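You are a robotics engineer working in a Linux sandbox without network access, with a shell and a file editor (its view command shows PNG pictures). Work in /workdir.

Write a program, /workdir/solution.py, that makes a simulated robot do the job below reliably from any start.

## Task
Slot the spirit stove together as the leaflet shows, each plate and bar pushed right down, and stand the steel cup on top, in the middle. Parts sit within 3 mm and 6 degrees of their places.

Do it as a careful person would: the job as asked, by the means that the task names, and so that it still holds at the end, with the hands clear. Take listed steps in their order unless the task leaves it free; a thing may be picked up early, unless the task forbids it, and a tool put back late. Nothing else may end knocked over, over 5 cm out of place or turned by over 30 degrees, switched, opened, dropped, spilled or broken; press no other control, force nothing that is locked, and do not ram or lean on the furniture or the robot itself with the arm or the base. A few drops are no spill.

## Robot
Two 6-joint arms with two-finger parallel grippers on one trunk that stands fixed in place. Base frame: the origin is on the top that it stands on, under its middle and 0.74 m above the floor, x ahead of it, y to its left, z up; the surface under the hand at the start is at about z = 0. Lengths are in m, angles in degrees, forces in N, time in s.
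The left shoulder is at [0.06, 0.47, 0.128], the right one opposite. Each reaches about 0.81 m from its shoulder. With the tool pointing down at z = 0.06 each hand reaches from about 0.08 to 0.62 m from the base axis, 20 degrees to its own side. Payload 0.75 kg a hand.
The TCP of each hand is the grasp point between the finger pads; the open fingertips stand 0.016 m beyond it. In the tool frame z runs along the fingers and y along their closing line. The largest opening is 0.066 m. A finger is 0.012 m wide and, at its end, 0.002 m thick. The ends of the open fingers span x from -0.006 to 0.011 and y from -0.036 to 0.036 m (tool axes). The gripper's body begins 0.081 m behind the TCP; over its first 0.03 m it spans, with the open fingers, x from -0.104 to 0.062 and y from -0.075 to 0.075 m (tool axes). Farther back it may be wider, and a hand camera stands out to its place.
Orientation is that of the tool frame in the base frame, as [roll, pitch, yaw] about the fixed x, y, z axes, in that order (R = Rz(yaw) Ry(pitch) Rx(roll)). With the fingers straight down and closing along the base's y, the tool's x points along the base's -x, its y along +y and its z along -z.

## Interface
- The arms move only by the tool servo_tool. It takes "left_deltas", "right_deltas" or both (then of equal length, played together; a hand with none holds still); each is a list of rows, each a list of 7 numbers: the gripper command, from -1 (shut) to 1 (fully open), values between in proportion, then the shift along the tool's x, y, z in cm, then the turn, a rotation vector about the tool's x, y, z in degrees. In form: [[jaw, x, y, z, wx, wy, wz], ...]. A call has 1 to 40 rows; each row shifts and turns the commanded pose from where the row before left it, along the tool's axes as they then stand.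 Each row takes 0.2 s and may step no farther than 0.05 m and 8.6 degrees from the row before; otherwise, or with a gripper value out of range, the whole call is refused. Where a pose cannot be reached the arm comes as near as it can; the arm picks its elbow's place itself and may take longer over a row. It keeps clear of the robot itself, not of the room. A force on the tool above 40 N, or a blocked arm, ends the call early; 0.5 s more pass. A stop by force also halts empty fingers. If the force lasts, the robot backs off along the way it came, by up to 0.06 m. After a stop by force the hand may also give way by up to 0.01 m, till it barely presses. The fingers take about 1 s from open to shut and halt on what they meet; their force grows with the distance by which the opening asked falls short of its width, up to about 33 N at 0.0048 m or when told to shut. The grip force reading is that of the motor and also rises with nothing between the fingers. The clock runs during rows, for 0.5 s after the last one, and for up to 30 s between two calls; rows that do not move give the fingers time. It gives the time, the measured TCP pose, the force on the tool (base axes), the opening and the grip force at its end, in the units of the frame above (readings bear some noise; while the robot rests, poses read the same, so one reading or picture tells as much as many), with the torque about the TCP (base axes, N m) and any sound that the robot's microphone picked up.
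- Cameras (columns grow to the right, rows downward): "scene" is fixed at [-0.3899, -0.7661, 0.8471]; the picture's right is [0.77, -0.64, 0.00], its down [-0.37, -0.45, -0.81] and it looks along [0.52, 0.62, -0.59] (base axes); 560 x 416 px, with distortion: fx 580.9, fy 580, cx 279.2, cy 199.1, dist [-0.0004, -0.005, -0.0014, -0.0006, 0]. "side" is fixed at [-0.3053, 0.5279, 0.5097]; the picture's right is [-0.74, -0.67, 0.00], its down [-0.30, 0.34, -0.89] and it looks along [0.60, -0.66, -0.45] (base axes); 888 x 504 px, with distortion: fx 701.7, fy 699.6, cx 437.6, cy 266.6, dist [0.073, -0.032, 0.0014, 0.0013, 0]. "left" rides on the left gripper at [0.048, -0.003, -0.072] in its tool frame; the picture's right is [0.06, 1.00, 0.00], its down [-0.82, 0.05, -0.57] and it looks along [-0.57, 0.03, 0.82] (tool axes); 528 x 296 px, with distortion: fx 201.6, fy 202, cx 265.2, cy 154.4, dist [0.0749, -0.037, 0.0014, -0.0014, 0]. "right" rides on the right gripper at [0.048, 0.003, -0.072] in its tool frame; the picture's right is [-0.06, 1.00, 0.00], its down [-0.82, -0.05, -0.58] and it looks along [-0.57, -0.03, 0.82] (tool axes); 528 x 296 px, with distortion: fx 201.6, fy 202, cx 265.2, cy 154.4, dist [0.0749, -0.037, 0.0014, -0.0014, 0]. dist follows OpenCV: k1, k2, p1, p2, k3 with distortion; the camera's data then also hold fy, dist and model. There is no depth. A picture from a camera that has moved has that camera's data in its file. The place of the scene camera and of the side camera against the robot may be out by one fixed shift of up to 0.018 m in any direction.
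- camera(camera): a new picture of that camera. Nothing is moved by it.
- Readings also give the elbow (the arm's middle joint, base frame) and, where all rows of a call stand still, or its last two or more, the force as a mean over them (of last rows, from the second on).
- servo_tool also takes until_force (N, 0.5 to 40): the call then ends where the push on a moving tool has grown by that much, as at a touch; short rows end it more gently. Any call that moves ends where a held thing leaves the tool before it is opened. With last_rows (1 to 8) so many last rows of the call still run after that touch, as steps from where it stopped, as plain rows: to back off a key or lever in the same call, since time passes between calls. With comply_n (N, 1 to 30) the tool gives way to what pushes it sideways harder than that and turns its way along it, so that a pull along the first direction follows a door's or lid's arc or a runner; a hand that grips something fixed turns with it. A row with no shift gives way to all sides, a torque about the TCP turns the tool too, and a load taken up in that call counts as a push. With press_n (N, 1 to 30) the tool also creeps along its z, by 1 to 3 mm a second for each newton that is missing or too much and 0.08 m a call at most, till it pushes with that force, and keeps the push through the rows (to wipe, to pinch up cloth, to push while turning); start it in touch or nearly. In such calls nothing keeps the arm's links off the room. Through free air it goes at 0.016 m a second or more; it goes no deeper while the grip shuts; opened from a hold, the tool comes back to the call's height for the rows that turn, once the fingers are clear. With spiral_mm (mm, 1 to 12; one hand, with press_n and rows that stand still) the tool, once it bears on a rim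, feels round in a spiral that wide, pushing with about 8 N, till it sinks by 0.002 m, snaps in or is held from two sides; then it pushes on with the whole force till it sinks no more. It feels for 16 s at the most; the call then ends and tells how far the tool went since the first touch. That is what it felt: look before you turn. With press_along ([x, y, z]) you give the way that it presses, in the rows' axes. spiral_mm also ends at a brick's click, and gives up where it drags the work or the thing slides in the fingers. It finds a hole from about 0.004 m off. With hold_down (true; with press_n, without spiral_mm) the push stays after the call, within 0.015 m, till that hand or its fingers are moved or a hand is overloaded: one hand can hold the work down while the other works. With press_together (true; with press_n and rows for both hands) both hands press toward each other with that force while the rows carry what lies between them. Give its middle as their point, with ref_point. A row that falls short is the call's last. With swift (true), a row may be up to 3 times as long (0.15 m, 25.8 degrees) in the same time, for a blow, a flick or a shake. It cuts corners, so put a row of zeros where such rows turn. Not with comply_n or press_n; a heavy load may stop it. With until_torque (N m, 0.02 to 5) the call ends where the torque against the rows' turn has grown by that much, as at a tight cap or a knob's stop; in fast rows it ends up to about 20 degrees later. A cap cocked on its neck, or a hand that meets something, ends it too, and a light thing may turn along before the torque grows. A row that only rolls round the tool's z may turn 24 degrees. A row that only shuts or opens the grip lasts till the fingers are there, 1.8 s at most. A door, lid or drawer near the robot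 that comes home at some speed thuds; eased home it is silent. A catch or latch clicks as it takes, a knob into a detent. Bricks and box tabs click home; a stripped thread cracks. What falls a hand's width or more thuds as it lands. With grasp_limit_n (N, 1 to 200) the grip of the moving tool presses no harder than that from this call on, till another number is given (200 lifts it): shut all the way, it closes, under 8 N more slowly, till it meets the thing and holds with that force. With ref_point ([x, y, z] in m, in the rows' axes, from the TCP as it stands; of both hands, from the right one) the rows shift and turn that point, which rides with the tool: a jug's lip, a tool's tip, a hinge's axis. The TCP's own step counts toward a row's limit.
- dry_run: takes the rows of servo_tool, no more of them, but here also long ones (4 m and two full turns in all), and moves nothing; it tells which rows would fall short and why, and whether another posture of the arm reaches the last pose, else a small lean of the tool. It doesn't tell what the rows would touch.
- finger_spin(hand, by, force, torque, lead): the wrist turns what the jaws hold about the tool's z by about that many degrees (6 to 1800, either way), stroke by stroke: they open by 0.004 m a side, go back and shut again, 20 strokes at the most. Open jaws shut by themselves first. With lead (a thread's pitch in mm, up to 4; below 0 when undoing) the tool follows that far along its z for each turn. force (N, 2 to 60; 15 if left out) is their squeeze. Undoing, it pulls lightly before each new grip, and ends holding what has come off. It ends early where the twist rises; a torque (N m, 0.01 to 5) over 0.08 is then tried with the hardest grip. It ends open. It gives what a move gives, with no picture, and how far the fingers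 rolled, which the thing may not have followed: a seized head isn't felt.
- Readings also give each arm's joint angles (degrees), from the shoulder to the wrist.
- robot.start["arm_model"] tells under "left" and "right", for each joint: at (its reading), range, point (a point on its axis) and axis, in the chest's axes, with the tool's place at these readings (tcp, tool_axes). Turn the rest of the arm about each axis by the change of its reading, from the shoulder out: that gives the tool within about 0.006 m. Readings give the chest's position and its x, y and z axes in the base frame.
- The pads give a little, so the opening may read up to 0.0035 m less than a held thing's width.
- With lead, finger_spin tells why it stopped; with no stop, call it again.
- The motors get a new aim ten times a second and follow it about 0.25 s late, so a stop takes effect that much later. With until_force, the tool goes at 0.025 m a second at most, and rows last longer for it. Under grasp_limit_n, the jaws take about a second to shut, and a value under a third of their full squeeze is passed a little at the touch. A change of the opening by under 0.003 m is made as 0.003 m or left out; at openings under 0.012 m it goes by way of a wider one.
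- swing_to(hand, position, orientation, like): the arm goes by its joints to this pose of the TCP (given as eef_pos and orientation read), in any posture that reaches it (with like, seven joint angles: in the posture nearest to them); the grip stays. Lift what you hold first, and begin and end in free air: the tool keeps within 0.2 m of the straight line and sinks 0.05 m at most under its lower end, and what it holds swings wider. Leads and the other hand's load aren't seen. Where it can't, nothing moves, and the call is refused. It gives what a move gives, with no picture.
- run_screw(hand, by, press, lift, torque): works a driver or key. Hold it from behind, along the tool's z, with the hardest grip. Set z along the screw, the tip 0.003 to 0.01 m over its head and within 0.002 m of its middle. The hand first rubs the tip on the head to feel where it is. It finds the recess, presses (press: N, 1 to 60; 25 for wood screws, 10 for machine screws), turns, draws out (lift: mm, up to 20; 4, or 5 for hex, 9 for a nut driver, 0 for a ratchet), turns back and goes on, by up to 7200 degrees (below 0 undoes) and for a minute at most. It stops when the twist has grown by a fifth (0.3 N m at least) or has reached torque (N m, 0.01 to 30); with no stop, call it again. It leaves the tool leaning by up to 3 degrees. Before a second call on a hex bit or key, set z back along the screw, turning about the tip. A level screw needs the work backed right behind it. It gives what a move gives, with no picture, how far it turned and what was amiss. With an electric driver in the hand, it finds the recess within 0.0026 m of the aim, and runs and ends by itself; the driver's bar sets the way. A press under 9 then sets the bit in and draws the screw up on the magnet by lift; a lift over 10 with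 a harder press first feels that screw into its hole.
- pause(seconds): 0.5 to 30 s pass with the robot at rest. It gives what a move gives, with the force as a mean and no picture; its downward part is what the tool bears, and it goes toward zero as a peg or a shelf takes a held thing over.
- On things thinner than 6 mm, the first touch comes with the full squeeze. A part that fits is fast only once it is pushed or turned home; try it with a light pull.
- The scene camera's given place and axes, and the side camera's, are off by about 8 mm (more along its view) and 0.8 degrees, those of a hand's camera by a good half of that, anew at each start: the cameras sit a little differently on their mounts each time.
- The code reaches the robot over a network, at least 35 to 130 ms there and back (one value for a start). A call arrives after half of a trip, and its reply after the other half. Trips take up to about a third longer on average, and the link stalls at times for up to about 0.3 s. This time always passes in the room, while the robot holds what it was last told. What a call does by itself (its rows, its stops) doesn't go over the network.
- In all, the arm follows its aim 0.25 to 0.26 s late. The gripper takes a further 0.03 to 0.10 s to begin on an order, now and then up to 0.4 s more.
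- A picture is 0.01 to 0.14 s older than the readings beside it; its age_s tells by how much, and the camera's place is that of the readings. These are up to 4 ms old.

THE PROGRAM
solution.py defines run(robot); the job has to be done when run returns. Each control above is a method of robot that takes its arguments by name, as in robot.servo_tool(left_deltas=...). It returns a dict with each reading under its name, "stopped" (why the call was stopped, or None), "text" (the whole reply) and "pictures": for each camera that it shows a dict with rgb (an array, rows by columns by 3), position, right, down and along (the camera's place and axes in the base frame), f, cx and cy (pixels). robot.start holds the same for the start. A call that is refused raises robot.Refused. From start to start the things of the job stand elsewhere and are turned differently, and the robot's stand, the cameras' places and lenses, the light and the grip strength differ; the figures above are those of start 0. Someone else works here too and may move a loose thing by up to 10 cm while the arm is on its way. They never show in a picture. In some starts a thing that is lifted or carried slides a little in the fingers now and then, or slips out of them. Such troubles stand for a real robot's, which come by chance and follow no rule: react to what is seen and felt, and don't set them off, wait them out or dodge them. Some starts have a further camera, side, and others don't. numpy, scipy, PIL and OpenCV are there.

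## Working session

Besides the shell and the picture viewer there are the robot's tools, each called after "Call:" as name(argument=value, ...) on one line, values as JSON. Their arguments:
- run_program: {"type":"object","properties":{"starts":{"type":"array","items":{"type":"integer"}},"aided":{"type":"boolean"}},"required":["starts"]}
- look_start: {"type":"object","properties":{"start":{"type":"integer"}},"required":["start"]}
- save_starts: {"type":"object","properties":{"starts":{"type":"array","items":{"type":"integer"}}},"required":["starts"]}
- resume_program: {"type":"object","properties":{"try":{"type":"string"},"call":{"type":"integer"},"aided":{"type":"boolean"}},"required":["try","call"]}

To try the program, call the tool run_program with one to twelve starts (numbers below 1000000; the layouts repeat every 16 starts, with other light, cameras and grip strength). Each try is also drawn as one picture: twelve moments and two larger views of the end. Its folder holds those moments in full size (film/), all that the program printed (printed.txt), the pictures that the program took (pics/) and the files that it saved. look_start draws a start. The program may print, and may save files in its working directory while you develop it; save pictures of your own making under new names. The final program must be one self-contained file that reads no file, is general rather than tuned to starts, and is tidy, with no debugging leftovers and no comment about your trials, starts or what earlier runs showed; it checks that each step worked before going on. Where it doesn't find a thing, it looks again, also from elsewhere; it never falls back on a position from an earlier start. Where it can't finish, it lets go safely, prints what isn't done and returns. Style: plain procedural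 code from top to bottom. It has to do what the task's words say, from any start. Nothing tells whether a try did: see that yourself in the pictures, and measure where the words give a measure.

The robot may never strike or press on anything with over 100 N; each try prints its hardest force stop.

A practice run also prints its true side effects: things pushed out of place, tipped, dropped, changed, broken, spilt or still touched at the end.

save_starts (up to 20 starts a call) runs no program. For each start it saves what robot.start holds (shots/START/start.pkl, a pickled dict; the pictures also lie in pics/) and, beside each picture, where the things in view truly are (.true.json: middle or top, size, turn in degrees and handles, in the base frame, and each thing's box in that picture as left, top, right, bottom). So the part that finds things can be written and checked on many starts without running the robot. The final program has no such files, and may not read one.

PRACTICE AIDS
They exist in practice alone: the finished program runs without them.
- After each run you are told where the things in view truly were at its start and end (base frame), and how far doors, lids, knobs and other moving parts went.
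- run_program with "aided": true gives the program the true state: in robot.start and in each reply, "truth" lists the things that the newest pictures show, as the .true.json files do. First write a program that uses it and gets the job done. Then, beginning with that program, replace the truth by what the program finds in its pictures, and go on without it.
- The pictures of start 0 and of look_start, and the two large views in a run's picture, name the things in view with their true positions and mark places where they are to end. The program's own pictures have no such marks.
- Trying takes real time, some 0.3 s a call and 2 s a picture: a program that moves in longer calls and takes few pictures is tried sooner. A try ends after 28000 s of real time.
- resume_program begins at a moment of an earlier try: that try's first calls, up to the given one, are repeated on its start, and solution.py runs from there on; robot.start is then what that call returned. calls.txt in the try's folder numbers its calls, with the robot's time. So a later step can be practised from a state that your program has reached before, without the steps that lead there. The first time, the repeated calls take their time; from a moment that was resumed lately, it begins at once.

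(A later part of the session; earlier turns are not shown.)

```bash
cd /workdir && ls && wc -l src/*.py && cat src/a_*.py
```

```text
dev
pics
runs
shots
solution.py
src
start0
v
  211 src/a_geometry.py
  179 src/b_belief.py
  350 src/c_vision.py
  296 src/d_motion.py
  128 src/e_plan.py
  414 src/f_job.py
 1578 total
"""Slots the spirit stove together and stands the cup on it.

The hand cameras find the things by colour and measure them by fitting edge models. A Kalman
filter joins these measurements into the places of the things and the errors of the two arms.
One hand carries each part while the other watches it go in. Lengths are in mm, angles in
radians, and poses are 4 x 4 matrices.
"""
import cv2
import numpy as np
from numpy.linalg import inv, norm
from scipy.spatial.transform import Rotation

DEG = np.pi / 180
HANDS = ('left', 'right')
OTHER = {'left': 'right', 'right': 'left'}
LOOSE = ('pan', 'first rack', 'second rack', 'burner', 'flame ring', 'cup')
ARMS = {}
THINGS = {}
STATE = {}
DICE = np.random.default_rng(0)


# ---------------------------------------------------------------- poses

def pose(x=0, y=0, z=0, yaw=0, pitch=0):
    c, s, cp, sp = np.cos(yaw), np.sin(yaw), np.cos(pitch), np.sin(pitch)
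    return np.array([[c * cp, -s, c * sp, x], [s * cp, c, s * sp, y], [-sp, 0, cp, z], [0, 0, 0, 1]])


def displaced(twist):
    """The pose for a rotation vector followed by a shift, six numbers in all."""
    T = pose(*twist[3:])
    T[:3, :3] = Rotation.from_rotvec(twist[:3]).as_matrix()
    return T


def yaw_of(T):
    return np.arctan2(T[1, 0], T[0, 0])


def twist_of(T):
    return np.r_[Rotation.from_matrix(T[:3, :3]).as_rotvec(), T[:3, 3]]


def adjoint(T):
    """Turns a small twist in the frame T into one in the frame that T is given in."""
    A = np.zeros((6, 6))
    A[:3, :3] = A[3:, 3:] = T[:3, :3]
    A[3:, :3] = np.cross(T[:3, 3], T[:3, :3].T).T
    return A


def moved(T, points):
    return points @ T[:3, :3].T + T[:3, 3]


def spread(turn, shift):
    """Covariance of a twist from its deviations in degrees and mm."""
    return np.diag(np.r_[np.ones(3) * turn * DEG, np.ones(3) * shift] ** 2)


# ---------------------------------------------------------------- shapes

def grid(xs, ys, zs):
    return np.stack(np.meshgrid(xs, ys, zs), -1).reshape(-1, 3).astype(float)


def around(radius, z, count=40):
    a = np.arange(count) * 2 * np.pi / count
    return np.c_[radius * np.cos(a), radius * np.sin(a), np.full(count, z)]


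def loop(points):
    return list(np.stack([points, np.roll(points, -1, 0)], 1))


def circles(*sizes):
    return [edge for radius, z in sizes for edge in loop(around(radius, z))]


def rectangle(x, y):
    return [(-x, -y), (x, -y), (x, y), (-x, y)]


def prism(outline, axis, low, high):
    a, b = (np.insert(np.array(outline, float), axis, end, 1) for end in (low, high))
    return loop(a) + loop(b) + list(np.stack([a, b], 1))


def make_shape(size, edges, boxes=(), tubes=(), marks=(), turns=2, grey=None):
    """A model: half length, half width and height; edges; solid boxes and tubes (inner and outer radius,
    foot, top); colour marks (colour, weight, points); in how many turns it looks alike; its grey part."""
    return dict(size=np.array(size, float), edges=np.array(edges, float), tubes=tubes, marks=marks, turns=turns,
                boxes=np.sort(np.array(boxes, float).reshape(-1, 2, 3), 1), grey=grey)


def channels(places, half, foot, top):
    """Edges and boxes of the pairs of chamfered rails that a plate stands between."""
    edges, boxes = [], []
    for y in places:
        for s in (-1, 1):
            section = [(1.8, foot), (1.8, top - 2), (3.8, top), (6.9, top), (6.9, foot)]
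            edges += prism([(y + s * a, z) for a, z in section], 0, -half, half)
            boxes += [[(-half, y + s * a, foot), (half, y + s * 6.9, z)] for a, z in section[1:3]]
    return edges, boxes


def pan_shape():
    edges, boxes = channels((-60, 60), 30, 6, 22)
    top = make_shape((0, 0, 0), [], boxes + [[(-71.15, -81.65, 13.7), (71.15, 81.65, 14.3)]])
    edges += prism(rectangle(71, 81.5), 2, 3.8, 14)
    edges += circles((32.8, 6), (32.8, 13), (30.8, 13), (28.7, 11), (28.7, 6))
    for inset, z in ((3, 14), (5, 12), (5, 6)):
        edges += loop(np.insert(rectangle(71 - inset, 81.5 - inset), 2, z, 1))
        for s in (-1, 1):
            boxes += [[(s * 71, -81.5, 4), (s * (71 - inset), 81.5, z)], [(-71, s * 81.5, 4), (71, s * (81.5 - inset), z)]]
    boxes += [[(-71, -81.5, 3.8), (71, 81.5, 6)]]
    along = np.linspace(-1, 1, 5)
    inside = np.r_[grid(along * 65, (-76, 76), 10), grid((-65, 65), along * 76, 10), grid((-40, 40), (-40, 0, 40), 10)]
    outside = np.r_[grid(along * 65, (-90, 90), 10), grid((-80, 80), along * 76, 10)]
    return make_shape((71, 81.5, 16), edges, boxes, [(30.8, 32.8, 5, 13), (28.7, 32.8, 5, 11)],
                      [('dark', 1, inside), ('dark', -1, outside)], grey=top)


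def rack_shape():
    edges, boxes = channels((-50, 0, 50), 54.8, 12, 21)
    return make_shape((55, 70, 21), edges + prism(rectangle(54.8, 69.8), 2, 0, 12), boxes + [[(-55, -70, 0), (55, 70, 12)]])


def plate_shape(half, height, colour, top, bottom, holes=()):
    """A plate 3 mm thick with chamfered cuts (middle, half width, depth) in its top and bottom."""
    def side(cuts):
        points = [(-half, 0)]
        for x, w, d in cuts:
            points += [(x - w - 2, 0), (x - w, 2), (x - w, d), (x + w, d), (x + w, 2), (x + w + 2, 0)]
        return points + [(half, 0)]

    outline = side(bottom) + [(x, height - z) for x, z in side(top)[::-1]]
    edges = prism(outline, 1, -1.5, 1.5)
    edges += [e for x, z in holes for y in (-1.5, 1.5) for e in loop(around(4, y, 10)[:, [0, 2, 1]] + (x, 0, z))]
    xs = sorted({round(x, 2) for x, z in outline})
    boxes = []
        low, high = (np.interp((a + b) / 2, *zip(*side(cuts))) for cuts in (bottom, top))
        boxes.append([(max(a - 0.2, -half), -1.5, low), (min(b + 0.2, half), 1.5, height - high)])
    xs, zs = np.linspace(5 - half, half - 5, 8), (height - 2, height * 0.6)
    marks = [(colour, 1, grid(xs, 0, zs)), (colour, -0.4, grid((-half - 7, half + 7), 0, zs))]
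    if colour == 'grey':
        marks = [(colour, 0.5, grid(xs, 0, height)), (colour, -0.25, grid(xs, (-9, 9), height))]
    if colour == 'dark':
        marks.append((colour, -0.5, grid(xs, (-15, 15), height / 2)))
    return make_shape((half, 1.5, height), edges, boxes, marks=marks)


def make_shapes():
    notch, cross = [(0, 2, 7)], [(0, 2, 13.7)]
    side = plate_shape(65, 76, 'green', [(-50, 2, 38.7), *notch, (50, 2, 38.7)], [],
                       [(x, z) for x in (-28, -14, 14, 28) for z in (32, 56)])
    return {
        'pan': pan_shape(), 'first rack': rack_shape(), 'second rack': rack_shape(),
        'first side plate': side, 'second side plate': side,
        'vent plate': plate_shape(75, 76, 'grey', notch, [(-60, 2, 38.5), (60, 2, 38.5)],
                                  [(x, z) for x in range(-36, 37, 18) for z in (22, 40)]),
        'door plate': plate_shape(75, 76, 'grey', notch, [(-60, 2, 38.5), (0, 28, 42), (60, 2, 38.5)]),
        'long bar': plate_shape(72, 26, 'red', cross, [(-60, 2, 7), (60, 2, 7)]),
        'short bar': plate_shape(62, 26, 'dark', [], [(-50, 2, 7), *cross, (50, 2, 7)]),
        'burner': make_shape((28, 28, 38), circles((28, 0), (28, 27.8), (26, 30), (21, 30), (21, 37), (19.8, 38), (14, 38)),
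                             tubes=[(0, 28, 0, 27.8), (0, 21, 30, 37), (0, 26, 27.8, 30), (0, 19.8, 37, 38)], turns=24,
                             marks=[('gold', 1, np.r_[around(22, 30, 10), around(10, 30, 4)]), ('gold', -1, around(42, 20, 12))]),
        'flame ring': make_shape((25.5, 25.5, 16), circles((25.5, 0), (25.5, 16), (22, 16), (22, 0)),
                                 tubes=[(22, 25.5, 0, 16)], turns=24,
                                 marks=[('grey', 1.5, around(23.7, 16, 24)), ('grey', -0.8, around(15, 16, 10)),
                                        ('grey', -0.8, around(33, 16, 16))]),
        'cup': make_shape((32, 32, 70), circles((31, 1), (30.5, 70), (30.5, 3)),
                          tubes=[(30.5, 32, 3, 70), (0, 31, 1, 3)], turns=24,
                          marks=[('grey', 1, np.r_[around(28, 70, 16), around(12, 70, 4)]), ('grey', -1, around(38, 70, 16))]),
    }


def finger_edges(width):
    """The outline of the two fingertips that the hand's own camera sees, in the tool frame."""
    one = np.array([[(13.2, 9.7, -5.2), (9, 0.8, 15.6)], [(7, 0.03, 15.6), (-1, -0.1, 15.2)],
                    [(-1, -0.1, 15.2), (-10.4, 2.4, -11.2)]]) + (0, width / 2, 0)
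    return np.r_[one, one * (1, -1, 1)]


def hand_shape(width):
    """Rough boxes round a gripper, for what it hides from the other hand's camera."""
    boxes = [[(-66, -78, -135), (64, 78, -78)], [(-106, -35, -150), (40, 35, -78)], [(-40, -40, -230), (40, 40, -130)]]
    for s in (-1, 1):
        for half, thick, z in ((9, 7, 17), (13, 13, 4), (18, 24, -12), (25, 40, -30)):
            boxes.append([(3 - half, s * (width / 2 - 1), -80), (3 + half, s * (width / 2 + thick), z)])
    return make_shape((0, 0, 0), [], boxes)


def hidden(shape, points, eye):
    """Which of the points the solid hides from the eye, all in the solid's frame."""
    d = eye - points
    d = np.where(np.abs(d) < 1e-6, 1e-6, d)
    a = (shape['boxes'][None, :, 0] + 0.15 - points[:, None]) / d[:, None]
    b = (shape['boxes'][None, :, 1] - 0.15 - points[:, None]) / d[:, None]
    out = (np.maximum(np.minimum(a, b).max(2), 0) < np.minimum(np.maximum(a, b).min(2), 1)).any(1)
    for inner, outer, foot, top in shape['tubes']:
        a, b = (foot + 0.15 - points[:, 2]) / d[:, 2], (top - 0.15 - points[:, 2]) / d[:, 2]
        a, b = np.maximum(np.minimum(a, b), 0), np.minimum(np.maximum(a, b), 1)
        nearest = np.clip(-(points[:, :2] * d[:, :2]).sum(1) / (d[:, :2] ** 2).sum(1), a, b)
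        at_a, at_b, least = (norm(points[:, :2] + t[:, None] * d[:, :2], axis=1) for t in (a, b, nearest))
        out |= (a < b) & (least < outer - 0.25) & (np.maximum(at_a, at_b) > inner + 0.15)
    return out
```

```bash
cd /workdir && cat src/b_*.py
```

```text
# ---------------------------------------------------------------- arms and what is known of them

AXES = (2, 1, 1, 2, 1, 2)
LEAST = np.array([-150, -98, 24, -110, 14, -167]) * DEG
MOST = np.array([150, 65, 168, 110, 121, 167]) * DEG


def arm_frames(hand, q):
    """The frames of waist, shoulder, elbow, forearm, wrist and tool for the joint angles q."""
    arm = ARMS[hand]
    upper, fore, tool = arm['lengths']
    frames = [pose(*arm['shoulder'], yaw=q[0])]
    for link in (pose(pitch=q[1] + arm['lean']), pose(z=upper, pitch=q[2] - arm['lean']),
                 pose(z=fore, yaw=q[3]), pose(pitch=q[4]), pose(z=tool, yaw=q[5])):
        frames.append(frames[-1] @ link)
    return np.array(frames)


def arm_joints(hand, T):
    """Joint angles for a tool pose, elbow up; the arm comes out straight if it is too far."""
    arm = ARMS[hand]
    upper, fore, tool = arm['lengths']
    w = T[:3, 3] - tool * T[:3, 2] - arm['shoulder']
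    bend = np.arccos(np.clip((w @ w - upper ** 2 - fore ** 2) / (2 * upper * fore), -1, 1))
    rise = np.arctan2(np.hypot(w[0], w[1]), w[2]) - np.arctan2(fore * np.sin(bend), upper + fore * np.cos(bend))
    waist = np.arctan2(w[1], w[0])
    R = pose(yaw=waist, pitch=rise + bend)[:3, :3].T @ T[:3, :3]
    return np.array([waist, rise - arm['lean'], bend + arm['lean'], np.arctan2(R[1, 2], R[0, 2]),
                     np.arccos(np.clip(R[2, 2], -1, 1)), np.arctan2(R[2, 1], -R[2, 0])])


def joint_screws(hand, q):
    """The twist of each joint, and the torque (N m) that the arm's weight puts on it."""
    frames = arm_frames(hand, q)
    axes, at = frames[range(6), :3, AXES], frames[:, :3, 3]
    lumps = np.array([at[2], at[3], 0.55 * at[3] + 0.45 * at[5]])
    levers = np.array([(lumps[first:] - at[j]).sum(0) for j, first in enumerate((0, 0, 1, 2, 2, 2))])
    weight = 0.009 * (axes[:, 1] * levers[:, 0] - axes[:, 0] * levers[:, 1])
    return np.c_[axes, np.cross(at, axes)].T, weight


def joint_errors(hand, q):
    """How far the joints truly stand from their readings: a fixed offset and a sag."""
    error = ARMS[hand]['error']
    return error[:6] + error[6:] * joint_screws(hand, q)[1]


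def readings_for(hand, T):
    """The joint readings at which the gripper truly has the pose T."""
    q = arm_joints(hand, T @ inv(THINGS[hand + ' gripper']['pose']))
    return q - joint_errors(hand, q)


def located(name, joints=None):
    """A thing's pose, and how it changes with the filter's numbers. Things ride on one another."""
    if name is None:
        return np.eye(4), np.zeros((6, len(STATE['cov'])))
    if name in HANDS:
        q = (joints or STATE['joints'])[name]
        screws, weight = joint_screws(name, q)
        change = located(None)[1]
        change[:, ARMS[name]['slot']] = np.c_[screws, screws * weight]
        return arm_frames(name, q + joint_errors(name, q))[-1], change
    thing = THINGS[name]
    T, change = located(thing['on'], joints)
    T = T @ thing['pose']
    change[:, thing['slot']] = adjoint(T)
    return T, change


def where(name, joints=None):
    return located(name, joints)[0]


def middle_of(name):
    return moved(where(name), THINGS[name]['shape']['size'] * (0, 0, 0.5))


def holder_of(name):
    return next((hand for hand in HANDS if THINGS[name]['on'] == hand + ' gripper'), None)


def carried_by(name):
    return [other for other, thing in THINGS.items() if thing['on'] == name and thing['shape']]


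def known(name):
    """Whether the thing, or what it rides on, has been found."""
    return name is None or name in HANDS or (THINGS[name]['pose'] is not None and known(THINGS[name]['on']))


def assign(name, on, T, cov):
    """Notes that a thing has the pose T on another, and forgets what was known of it before."""
    thing = THINGS[name]
    thing.update(on=on, pose=T)
    STATE['cov'][thing['slot']] = STATE['cov'][:, thing['slot']] = 0
    loosen(name, cov)


def loosen(name, cov):
    slot = THINGS[name]['slot']
    STATE['cov'][slot, slot] += cov


def learn(change, pull, info):
    """Kalman update with a measurement of a twist, given in information form."""
    cov = STATE['cov']
    gain = cov @ change.T @ inv(np.eye(6) + info @ change @ cov @ change.T)
    cov = cov - gain @ info @ change @ cov
    STATE['cov'] = (cov + cov.T) / 2
    shift_belief(gain @ pull)


def shift_belief(step):
    for arm in ARMS.values():
        arm['error'] = arm['error'] + step[arm['slot']]
    for thing in THINGS.values():
        if thing['pose'] is not None:
            thing['pose'] = thing['pose'] @ displaced(step[thing['slot']])


def age_belief(joints):
    """What the arm model leaves unexplained at a gripper fades as the posture changes."""
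    for hand, arm in ARMS.items():
        gripper = THINGS[hand + ' gripper']
        keep = 0.95 * np.exp(-norm(joints[hand] - arm['posture']) / (40 * DEG))
        arm['posture'] = joints[hand]
        gripper['pose'] = displaced(twist_of(gripper['pose']) * keep)
        STATE['cov'][gripper['slot']] *= keep
        STATE['cov'][:, gripper['slot']] *= keep
        loosen(hand + ' gripper', spread(0.2, 0.45) * (1 - keep ** 2))


def read_pose(reply, hand):
    T = pose(*np.array(reply[hand + '_eef_pos']) * 1000)
    T[:3, :3] = Rotation.from_euler('xyz', reply[hand + '_orientation'], degrees=True).as_matrix()
    return T


def note(reply):
    """Keeps the readings of a reply."""
    STATE['joints'] = {hand: arm_joints(hand, read_pose(reply, hand)) for hand in HANDS}
    for hand, arm in ARMS.items():
        arm.update(width=reply[hand + '_width'] * 1000, push=reply[hand + '_force'][2])
    return reply


def set_up(robot):
    start = robot.start
    shapes = make_shapes()
    names = list(shapes) + [hand + part for hand in HANDS for part in (' gripper', ' camera')]
    STATE.update(robot=robot, cov=np.zeros((24 + 6 * len(names),) * 2), missing=[], upset=False, setbacks=0,
                 handle=np.zeros(120), extent=np.array([445, 330, 300]))
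    for i, name in enumerate(names):
        THINGS[name] = dict(shape=shapes.get(name), on=None, pose=None, sides=[], slot=slice(24 + 6 * i, 30 + 6 * i))
    for i, hand in enumerate(HANDS):
        model = start['arm_model'][hand]
        chain = np.array([model['point'][1], model['point'][3], model['point'][5], model['tcp']]) * 1000
        links = np.diff(chain, axis=0)
        outward = np.cross(model['axis'][1], (0, 0, 1))
        slot = slice(12 * i, 12 * i + 12)
        ARMS[hand] = dict(shoulder=chain[0] + np.array(start['chest position']) * 1000, lengths=norm(links, axis=1),
                          lean=np.arctan2(links[0] @ outward, links[0, 2]) - model['at'][1] * DEG, slot=slot,
                          error=np.zeros(12), way=np.zeros(6), lag=np.zeros(3), opening=66, posture=np.zeros(6))
        STATE['cov'][slot, slot] = np.diag((np.array([1, 1, 1, 2.2, 2.2, 2.2, 0, 0.2, 0.3, 1.5, 1.5, 0]) * DEG) ** 2)
        picture = start['pictures'][hand]
        u, _, v = np.linalg.svd(np.c_[picture['right'], picture['down'], picture['along']])
        camera = pose(*np.array(picture['position']) * 1000)
        camera[:3, :3] = u @ v
        assign(hand + ' gripper', hand, np.eye(4), spread(0.2, 0.45))
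        assign(hand + ' camera', hand + ' gripper', inv(read_pose(start, hand)) @ camera, spread(0.45, np.array([3, 3, 6])))
    for rack, parts in (('first rack', ('long bar', 'first side plate', 'vent plate')),
                        ('second rack', ('short bar', 'door plate', 'second side plate'))):
        for part, y in zip(parts, (-50, 0, 50)):
            THINGS[part]['home'] = rack, pose(0, y, 12)
            assign(part, rack, pose(0, y, 12), spread(np.array([0.4, 0.1, 0.15]), np.array([0.7, 0.2, 0.1])))
    note(start)
```

```bash
cd /workdir && cat src/c_*.py
```

```text
# ---------------------------------------------------------------- measuring in pictures

ON_TABLE = spread(np.array([0.08, 0.08, 40]), np.array([80, 80, 0.15]))
PUSHED = spread(np.array([0, 0, 2]), np.array([3.5, 3.5, 0]))
SHIFTED = spread(2, 2.5)
ENOUGH = 0.42


def project(shot, points):
    """Pixels of points given in the camera's frame."""
    z = np.maximum(points[..., 2], 1)
    x, y = points[..., 0] / z, points[..., 1] / z
    r = np.minimum(x * x + y * y, 2.6)
    k = shot['dist']
    scale = 1 + k[0] * r + k[1] * r * r
    return np.stack([shot['f'] * (x * scale + 2 * k[2] * x * y + k[3] * (r + 2 * x * x)) + shot['cx'],
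                     shot['fy'] * (y * scale + k[2] * (r + 2 * y * y) + 2 * k[3] * x * y) + shot['cy']], -1)


def pick(image, pixels, border=cv2.BORDER_CONSTANT, blend=cv2.INTER_LINEAR):
    return cv2.remap(image, pixels.astype(np.float32), None, blend, borderMode=border)


def edge_samples(shot, shape, T, solids, gap):
    """Points every few pixels along the edges in view. T and the solids' poses are in the camera's frame."""
    eye = inv(T)[:3, 3]
    edges = [shape['edges']]
    for _, radius, foot, top in shape['tubes'][:2]:
        for s in (-1, 1):
            a = np.arctan2(eye[1], eye[0]) + s * np.arccos(radius / max(np.hypot(eye[0], eye[1]), radius))
            edges.append([[(radius * np.cos(a), radius * np.sin(a), z) for z in (foot, top)]])
    edges = moved(T, np.concatenate(edges))
    run = edges[:, 1] - edges[:, 0]
    count = np.clip(np.round(norm(run, axis=1) * shot['f'] / norm(edges.mean(1), axis=1) / gap), 1, 80).astype(int)
    k = np.repeat(np.arange(len(edges)), count)
    step = run[k] / count[k, None]
    points = edges[k, 0] + step * (np.arange(len(k)) - np.repeat(np.cumsum(count) - count, count) + 0.5)[:, None]
    pixels = project(shot, points)
    along = project(shot, points + step / 2) - project(shot, points - step / 2)
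    length = norm(along, axis=1)
    seen = (points[:, 2] > 15) & (length > 0.3) & (pick(shot['free'], pixels[None])[0] > 0.99)
    for solid, at in solids:
        back = inv(at)
        seen[seen] = ~hidden(solid, moved(back, points[seen]), back[:3, 3])
    points, length = points[seen], length[seen]
    normal = along[seen, ::-1] * (1, -1) / length[:, None]
    inward = np.full(len(points), np.nan)
    if shape['grey']:
        aside = np.c_[normal * points[:, 2:] / shot['f'], np.zeros(len(points))]
        before, after = (hidden(shape['grey'], moved(inv(T), 3 * (points + s * aside)), eye) for s in (-1, 1))
        inward = after.astype(float) - before
    return points, pixels[seen], normal, length, inward


def picture_edges(shot, pixels, normal, inward, reach):
    """Places and strengths of the picture's edges along each sample's normal, every half pixel.
    On the pan's outline they count only where wood gives way to grey, which shadows do not."""
    d = np.arange(-reach - 1.5, reach + 1.6, 0.5)
    line = pixels[:, None] + d[None, :, None] * normal[:, None]
    aside = normal[:, None, ::-1] * (1, -1)
    colour = sum(pick(shot['image'], line + s * aside, cv2.BORDER_REPLICATE, cv2.INTER_CUBIC) for s in (-1, 0, 1)) / 3
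    colour = np.maximum(colour, 0)
    slope = norm(colour[:, 2:] - colour[:, :-2], axis=2)
    a, b, c = slope[:, 1:-3], slope[:, 2:-2], slope[:, 3:-1]
    peak = (b > a) & (b >= c)
    place = d[3:-3] + 0.25 * (a - c) / np.minimum(a - 2 * b + c, -1e-6) * peak
    strength = peak * b * b / (b * b + 0.64 * (colour[:, 3:-3].mean(2) + 4))
    grey = np.log((colour[..., 2] + 10) / (colour[..., 0] + 10)) / 0.4
    jump = grey[:, 6:] - grey[:, :-6]
    outline, inner = np.abs(inward) == 1, inward == 0
    strength[outline] *= 0.1 + 1.4 * np.clip(jump[outline] * inward[outline, None], 0, 1)
    strength[inner] *= 0.15 + 0.85 * np.exp(-(jump[inner] / 0.7) ** 2)
    return place, strength


def nearest_edges(place, strength, reach, blur):
    """For every offset of each sample: the place and weight of the picture edge that it would take."""
    d = np.arange(-reach, reach + 0.1, 0.5)
    taken, weight = place.copy(), np.zeros_like(strength)
    most = min(int(6 * blur), len(d) - 1)
    for k in range(-most, most + 1):
        source, target = slice(max(k, 0), len(d) + min(k, 0)), slice(max(-k, 0), len(d) + min(-k, 0))
        offer = strength[:, source] * np.exp(-0.5 * ((place[:, source] - d[target]) / blur) ** 2)
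        taken[:, target] = np.where(offer > weight[:, target], place[:, source], taken[:, target])
        weight[:, target] = np.maximum(offer, weight[:, target])
    weight[:, [0, -1]] = 0
    return taken, weight


def common_error(T, middle, radius):
    """Covariance of the pose error left when all edges of a patch of that radius in pixels are off alike."""
    cov = spread(0.15 / radius / DEG, norm(middle) / 2000)
    cov[3:, 3:] += np.outer(middle, middle) * (0.2 / radius) ** 2
    carry = adjoint(inv(T) @ pose(*middle))
    return carry @ cov @ carry.T


def fit_edges(shot, members, T0, cov, solids=()):
    """Fits a rigid group of shapes to the picture from many starts round the pose T0.
    Gives the twist from T0, its information, the share of edge found and the length in view."""
    rng = np.random.default_rng(0)
    size, axes = np.linalg.eigh(cov)
    root = axes * np.sqrt(np.maximum(size, 1e-12))
    x = np.zeros(6)
    for stage in range(3):
        T = T0 @ displaced(root @ x)
        placed = [(shape, T @ local) for shape, local in members]
        samples = [edge_samples(shot, shape, at, placed + list(solids), 4 if stage < 2 else 3) for shape, at in placed]
        points, pixels, normal, length, inward = (np.concatenate(column) for column in zip(*samples))
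        if length.sum() < 40:
            return dict(twist=np.zeros(6), info=np.zeros((6, 6)), bias=np.zeros((6, 6)), share=0, length=0)
        push = np.stack([((project(shot, points + e) - pixels) * normal).sum(1) * 20 for e in np.eye(3) / 20], 1)
        by_twist = np.c_[np.cross(points, push), push] @ adjoint(T)
        slope = by_twist @ root
        doubt = np.percentile(norm(slope, axis=1), 85)
        if stage == 0:
            starts = np.r_[[x], rng.normal(size=(300, 6)) * 1.2]
            reach, blurs = int(np.clip(3 * doubt + 3, 6, 40)), [b for b in (6, 3.5) if b < doubt] + [2, 1.2, 0.8]
        elif stage == 1:
            near = inv(np.eye(6) + slope.T @ slope / len(slope) * 6 / min(doubt, 3) ** 2)
            starts, reach, blurs = np.r_[[x], rng.multivariate_normal(x, near, 120)], 8, [1.2, 0.8]
        else:
            starts, reach, blurs = x[None], 3, [0.8, 0.7]
        place, strength = picture_edges(shot, pixels, normal, inward, reach)
        each = np.arange(len(slope))
        squares = (slope[:, :, None] * slope[:, None]).reshape(-1, 36)
        for blur in blurs:
            taken, weight = nearest_edges(place, strength * length[:, None] / 12, reach, blur)
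            for _ in range(3):
                k = np.clip((((starts - x) @ slope.T + reach) * 2 + 0.5).astype(int), 0, 4 * reach)
                w = weight[each, k] / (0.6 * blur) ** 2
                pull = (w * (taken[each, k] + slope @ x)) @ slope
                starts = np.linalg.solve((w @ squares).reshape(-1, 6, 6) + np.eye(6), pull[..., None])[..., 0]
            order = np.argsort(0.5 * (starts ** 2).sum(1) - w.sum(1) * blur ** 2)
            starts, w = starts[order[:max(len(starts) // 2, 1)]], w[order[0]]
        x = starts[0]
    return dict(twist=root @ x, info=(by_twist * w[:, None]).T @ by_twist, length=length.sum(),
                bias=common_error(T, points.mean(0), norm(pixels.std(0))), share=w.sum() * 0.42 ** 2 * 12 / length.sum())


def free_view(shot):
    """1 where the picture is not taken up by the hand's own fingers."""
    rows, columns = shot['rgb'].shape[:2]
    free = np.zeros((rows, columns), np.uint8)
    free[3:-3, 3:-3] = 1
    if shot['widths']:
        tips = project(shot, moved(inv(THINGS[shot['hand'] + ' camera']['pose']), finger_edges(shot['widths'][shot['hand']])))
        for (back, corner), _, (heel, pad) in tips.reshape(2, 3, 2, 2):
            knee = corner + 2.2 * (back - corner)
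            out = np.array([np.sign(back[0] - corner[0]) * columns, 0])
            foot = heel + 5 * (pad - heel)
            cv2.fillPoly(free, [np.array([heel, corner, knee, knee + out, foot + out, foot]).round().astype(np.int32)], 0)
        free = cv2.erode(free, np.ones((7, 7)))
    return free.astype(np.float32)


def find_fingers(shots):
    """The fingertips stand still in a hand's pictures, and tell how its camera truly sits on the gripper."""
    shot = dict(shots[0], image=np.mean([shot['image'] for shot in shots], axis=0), free=free_view(dict(shots[0], widths=None)))
    camera = THINGS[shot['hand'] + ' camera']
    change = located(None)[1]
    change[:, camera['slot']] = -adjoint(camera['pose'])
    cov = change @ STATE['cov'] @ change.T + spread(0.1, 0.5)
    fingers = [(make_shape((0, 0, 0), finger_edges(shot['widths'][shot['hand']])), np.eye(4))]
    fits = [(fit_edges(shot, fingers, inv(camera['pose']) @ pose(*shift), cov), shift)
            for shift in grid((-5, 0, 5), (-6, 0, 6), (-7, 0, 7))]
    fit, shift = max(fits, key=lambda entry: entry[0]['share'] - norm(entry[1]) / 500)
    if fit['share'] < 0.7:
        return False
    learn(change, 2 * (fit['info'] @ (fit['twist'] + np.r_[0, 0, 0, shift]) + inv(cov) @ fit['twist']), 2 * fit['info'])
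    for shot in shots:
        shot['free'] = free_view(shot)
    return True


def make_shot(hand, picture):
    shot = dict(picture, hand=hand, joints=STATE['joints'], widths={h: ARMS[h]['width'] for h in HANDS},
                image=cv2.GaussianBlur(picture['rgb'].astype(np.float32), (0, 0), 0.5))
    shot['free'] = free_view(shot)
    return shot


def expected(shot, name):
    """Where a thing should be in the camera's frame, and how that changes with the filter's numbers."""
    camera, camera_change = located(shot['hand'] + ' camera', shot['joints'])
    T, change = located(name, shot['joints'])
    return inv(camera) @ T, adjoint(inv(T)) @ (change - camera_change)


def solids_in(shot):
    """Shape and pose in the camera's frame of the known things and of the other gripper, by name."""
    other, joints = OTHER[shot['hand']], shot['joints']
    back = inv(where(shot['hand'] + ' camera', joints))
    shapes = {name: thing['shape'] for name, thing in THINGS.items() if thing['shape'] and known(name)}
    shapes[other + ' gripper'] = hand_shape(shot['widths'][other])
    return {name: (shape, back @ where(name, joints)) for name, shape in shapes.items()}


def fit_thing(shot, name, slack, trust=0):
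    """Fits a thing, with all that rides on it, allowing it that much slack from where it should be."""
    T, change = expected(shot, name)
    cov = change @ STATE['cov'] @ change.T
    search = inv(cov + slack) + trust
    solids = solids_in(shot)
    members = [(shape, inv(T) @ at) for shape, at in map(solids.pop, [name] + carried_by(name))]
    fit = fit_edges(shot, members, T, inv(search), solids.values())
    damping = inv(np.eye(6) + fit['info'] @ fit['bias'])
    twist, info, slope = fit['twist'], damping @ fit['info'], damping @ search @ fit['twist']
    unmoved = inv(inv(cov) + info) @ (info @ twist + slope)
    surprise = (unmoved - twist) @ info @ (unmoved - twist) + unmoved @ inv(cov) @ unmoved
    return dict(fit, shot=shot, name=name, seen=T @ displaced(twist), info=info, slope=slope, surprise=surprise)


def absorb(fit, weight=1):
    T, change = expected(fit['shot'], fit['name'])
    learn(change, weight * (fit['info'] @ twist_of(inv(T) @ fit['seen']) + fit['slope']), weight * fit['info'])


def best_fit(shot, name, slack):
    """Fits a thing ever farther from where it should be; a farther fit has to be clearly the better one."""
    best = fit_thing(shot, name, slack / 16)
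    for scale in (1, 10):
        fit = fit_thing(shot, name, slack * scale)
        if fit['share'] > best['share'] + 0.04 and fit['length'] > 0.6 * best['length']:
            best = fit
    return best


def measure(shot, name, slack):
    """Measures a thing near where it should be. False if the picture does not show it there."""
    fit = best_fit(shot, name, slack)
    if fit['share'] < ENOUGH:
        return False
    if fit['surprise'] > 18:
        twist = fit['twist'] * (np.diag(slack) > 0)
        loosen(name, slack / 4 + np.outer(twist, twist))
    absorb(fit)
    return True


# ---------------------------------------------------------------- finding things by colour

CELL, RIM = 3, 42
TABLE_X, TABLE_Y = np.arange(0, 660, CELL), np.arange(-540, 690, CELL)


def table_view(shot, image, z):
    """An image laid out on the level plane at height z."""
    camera = where(shot['hand'] + ' camera', shot['joints'])
    points = moved(inv(camera), np.stack(np.meshgrid(TABLE_X, TABLE_Y, [z], indexing='ij'), -1)[:, :, 0])
    return pick(image, np.where(points[..., 2:] > 15, project(shot, points), -9))


def colour_maps(shot):
    """How much each pixel has of the things' colours, judged against the wood of the table."""
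    light = np.log(cv2.GaussianBlur(shot['image'], (0, 0), 0.5) + 6)
    wood = table_view(shot, shot['free'], 0) > 0.99
    wood &= (TABLE_X[:, None] > 60) & (TABLE_X[:, None] < 500)
    light = light - np.median(table_view(shot, light, 0)[wood], axis=0)
    blue, green = light[..., 2] - light[..., 0], light[..., 1] - light[..., 0]
    maps = dict(grey=blue / 0.45, dark=np.minimum(blue / 0.35, -light.mean(2) / 0.35), red=(-green - 0.15) / 0.3,
                green=np.minimum((green - 0.08) / 0.12, (green - 0.5 * blue - 0.08) / 0.15),
                gold=np.minimum((-blue - 0.25) / 0.3, (green + 0.35) / 0.15))
    return {colour: (np.clip(value, 0, 1) * shot['free']).astype(np.float32) for colour, value in maps.items()}


def likely_places(shot, name, allowed):
    """The best few (score, pose) for a thing in the allowed cells of the table. Each of its colours has to be there."""
    maps = colour_maps(shot)
    marks = list(THINGS[name]['shape']['marks'])
    for part in carried_by(name):
        marks += [(colour, weight, moved(THINGS[part]['pose'], points)) for colour, weight, points in THINGS[part]['shape']['marks']]
    layers = {key: np.pad(table_view(shot, maps[key[0]], key[1]), RIM)
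              for key in {(colour, round(p[2])) for colour, _, points in marks for p in points}}
    full = {colour: sum(max(weight, 0) for c, weight, _ in marks if c == colour) for colour, _, _ in marks}
    rows, columns = allowed.shape
    best, best_yaw = np.zeros(allowed.shape), np.zeros(allowed.shape)
    for yaw in [0] if THINGS[name]['shape']['turns'] > 2 else np.arange(0, 360, 6) * DEG:
        sums = {colour: np.zeros(allowed.shape, np.float32) for colour in full}
        for colour, weight, points in marks:
            for x, y, z in moved(pose(yaw=yaw), points):
                i, j = RIM + round(x / CELL), RIM + round(y / CELL)
                sums[colour] += layers[colour, round(z)][i:i + rows, j:j + columns] * np.float32(weight / len(points) / full[colour])
        score = allowed * np.exp(sum(np.log(np.maximum(sums[c], 0.05)) * full[c] for c in full) / sum(full.values()))
        best_yaw[score > best] = yaw
        best = np.maximum(best, score)
    places = []
    for _ in range(3):
        i, j = np.unravel_index(best.argmax(), best.shape)
        places.append((best[i, j], pose(TABLE_X[i], TABLE_Y[j], 0, best_yaw[i, j])))
        best[max(i - 8, 0):i + 9, max(j - 8, 0):j + 9] = 0
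    return places


def open_cells(name):
    """The cells of the table where a thing can be: clear of the others, and not far from where it last was."""
    def distance(point):
        return np.hypot(TABLE_X[:, None] - point[0], TABLE_Y - point[1])

    allowed = distance(where(name)[:2, 3]) < 160 if known(name) else distance((0, 0)) > 100
    for arm in ARMS.values():
        allowed &= distance(arm['shoulder']) > 90
    for other in carried_by(None):
        if other != name and known(other):
            allowed &= distance(where(other)[:2, 3]) > 0.85 * sum(THINGS[n]['shape']['size'][0] for n in (name, other))
    return allowed


def detect(shots, name):
    """Looks for a thing on the table in these pictures, and notes its place if it is there."""
    thing, before, allowed = THINGS[name], dict(THINGS[name]), open_cells(name)
    places = [(score, T, shot) for shot in shots for score, T in likely_places(shot, name, allowed) if score > 0.18]
    cov, found = STATE['cov'].copy(), []
    for score, T, shot in sorted(places, key=lambda place: -place[0])[:6]:
        assign(name, None, T, ON_TABLE)
        ray = (inv(T) @ where(shot['hand'] + ' camera', shot['joints']))[:3, 3]
        trust = np.diag([0, 0, (4 * DEG) ** -2, 0, 0, 0])
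        trust[3:, 3:] = (np.eye(3) - np.outer(ray, ray) / (ray @ ray)) / 5 ** 2
        fit = fit_thing(shot, name, 0, trust)
        if fit['share'] > ENOUGH:
            found.append((score * fit['share'] * fit['length'] ** 0.25, T, fit))
    if not found:
        thing.update(before)
        STATE['cov'] = cov
        return False
    _, T, fit = max(found, key=lambda entry: entry[0])
    assign(name, None, T, ON_TABLE)
    age_belief(fit['shot']['joints'])
    absorb(fit)
    if name == 'cup':
        STATE['handle'] = sum(map(handle_votes, shots))
    return True


def handle_votes(shot):
    """For every third degree round the cup, how much that direction looks like the top of the handle."""
    grey = colour_maps(shot)['grey']
    camera = inv(where(shot['hand'] + ' camera', shot['joints']))
    middle, votes = where('cup')[:2, 3], []
    for direction in np.arange(0, 360, 3) * DEG:
        at = camera @ pose(*middle, yaw=direction)
        left, bar, right = (pick(grey, project(shot, moved(at, grid(range(37, 53, 3), y, 62)))[None]) for y in (-7, 0, 7))
        votes.append(np.mean(np.maximum(bar - np.maximum(left, right), 0)))
    return np.array(votes)


def handle_direction():
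    return STATE['handle'].argmax() * 3 * DEG
```

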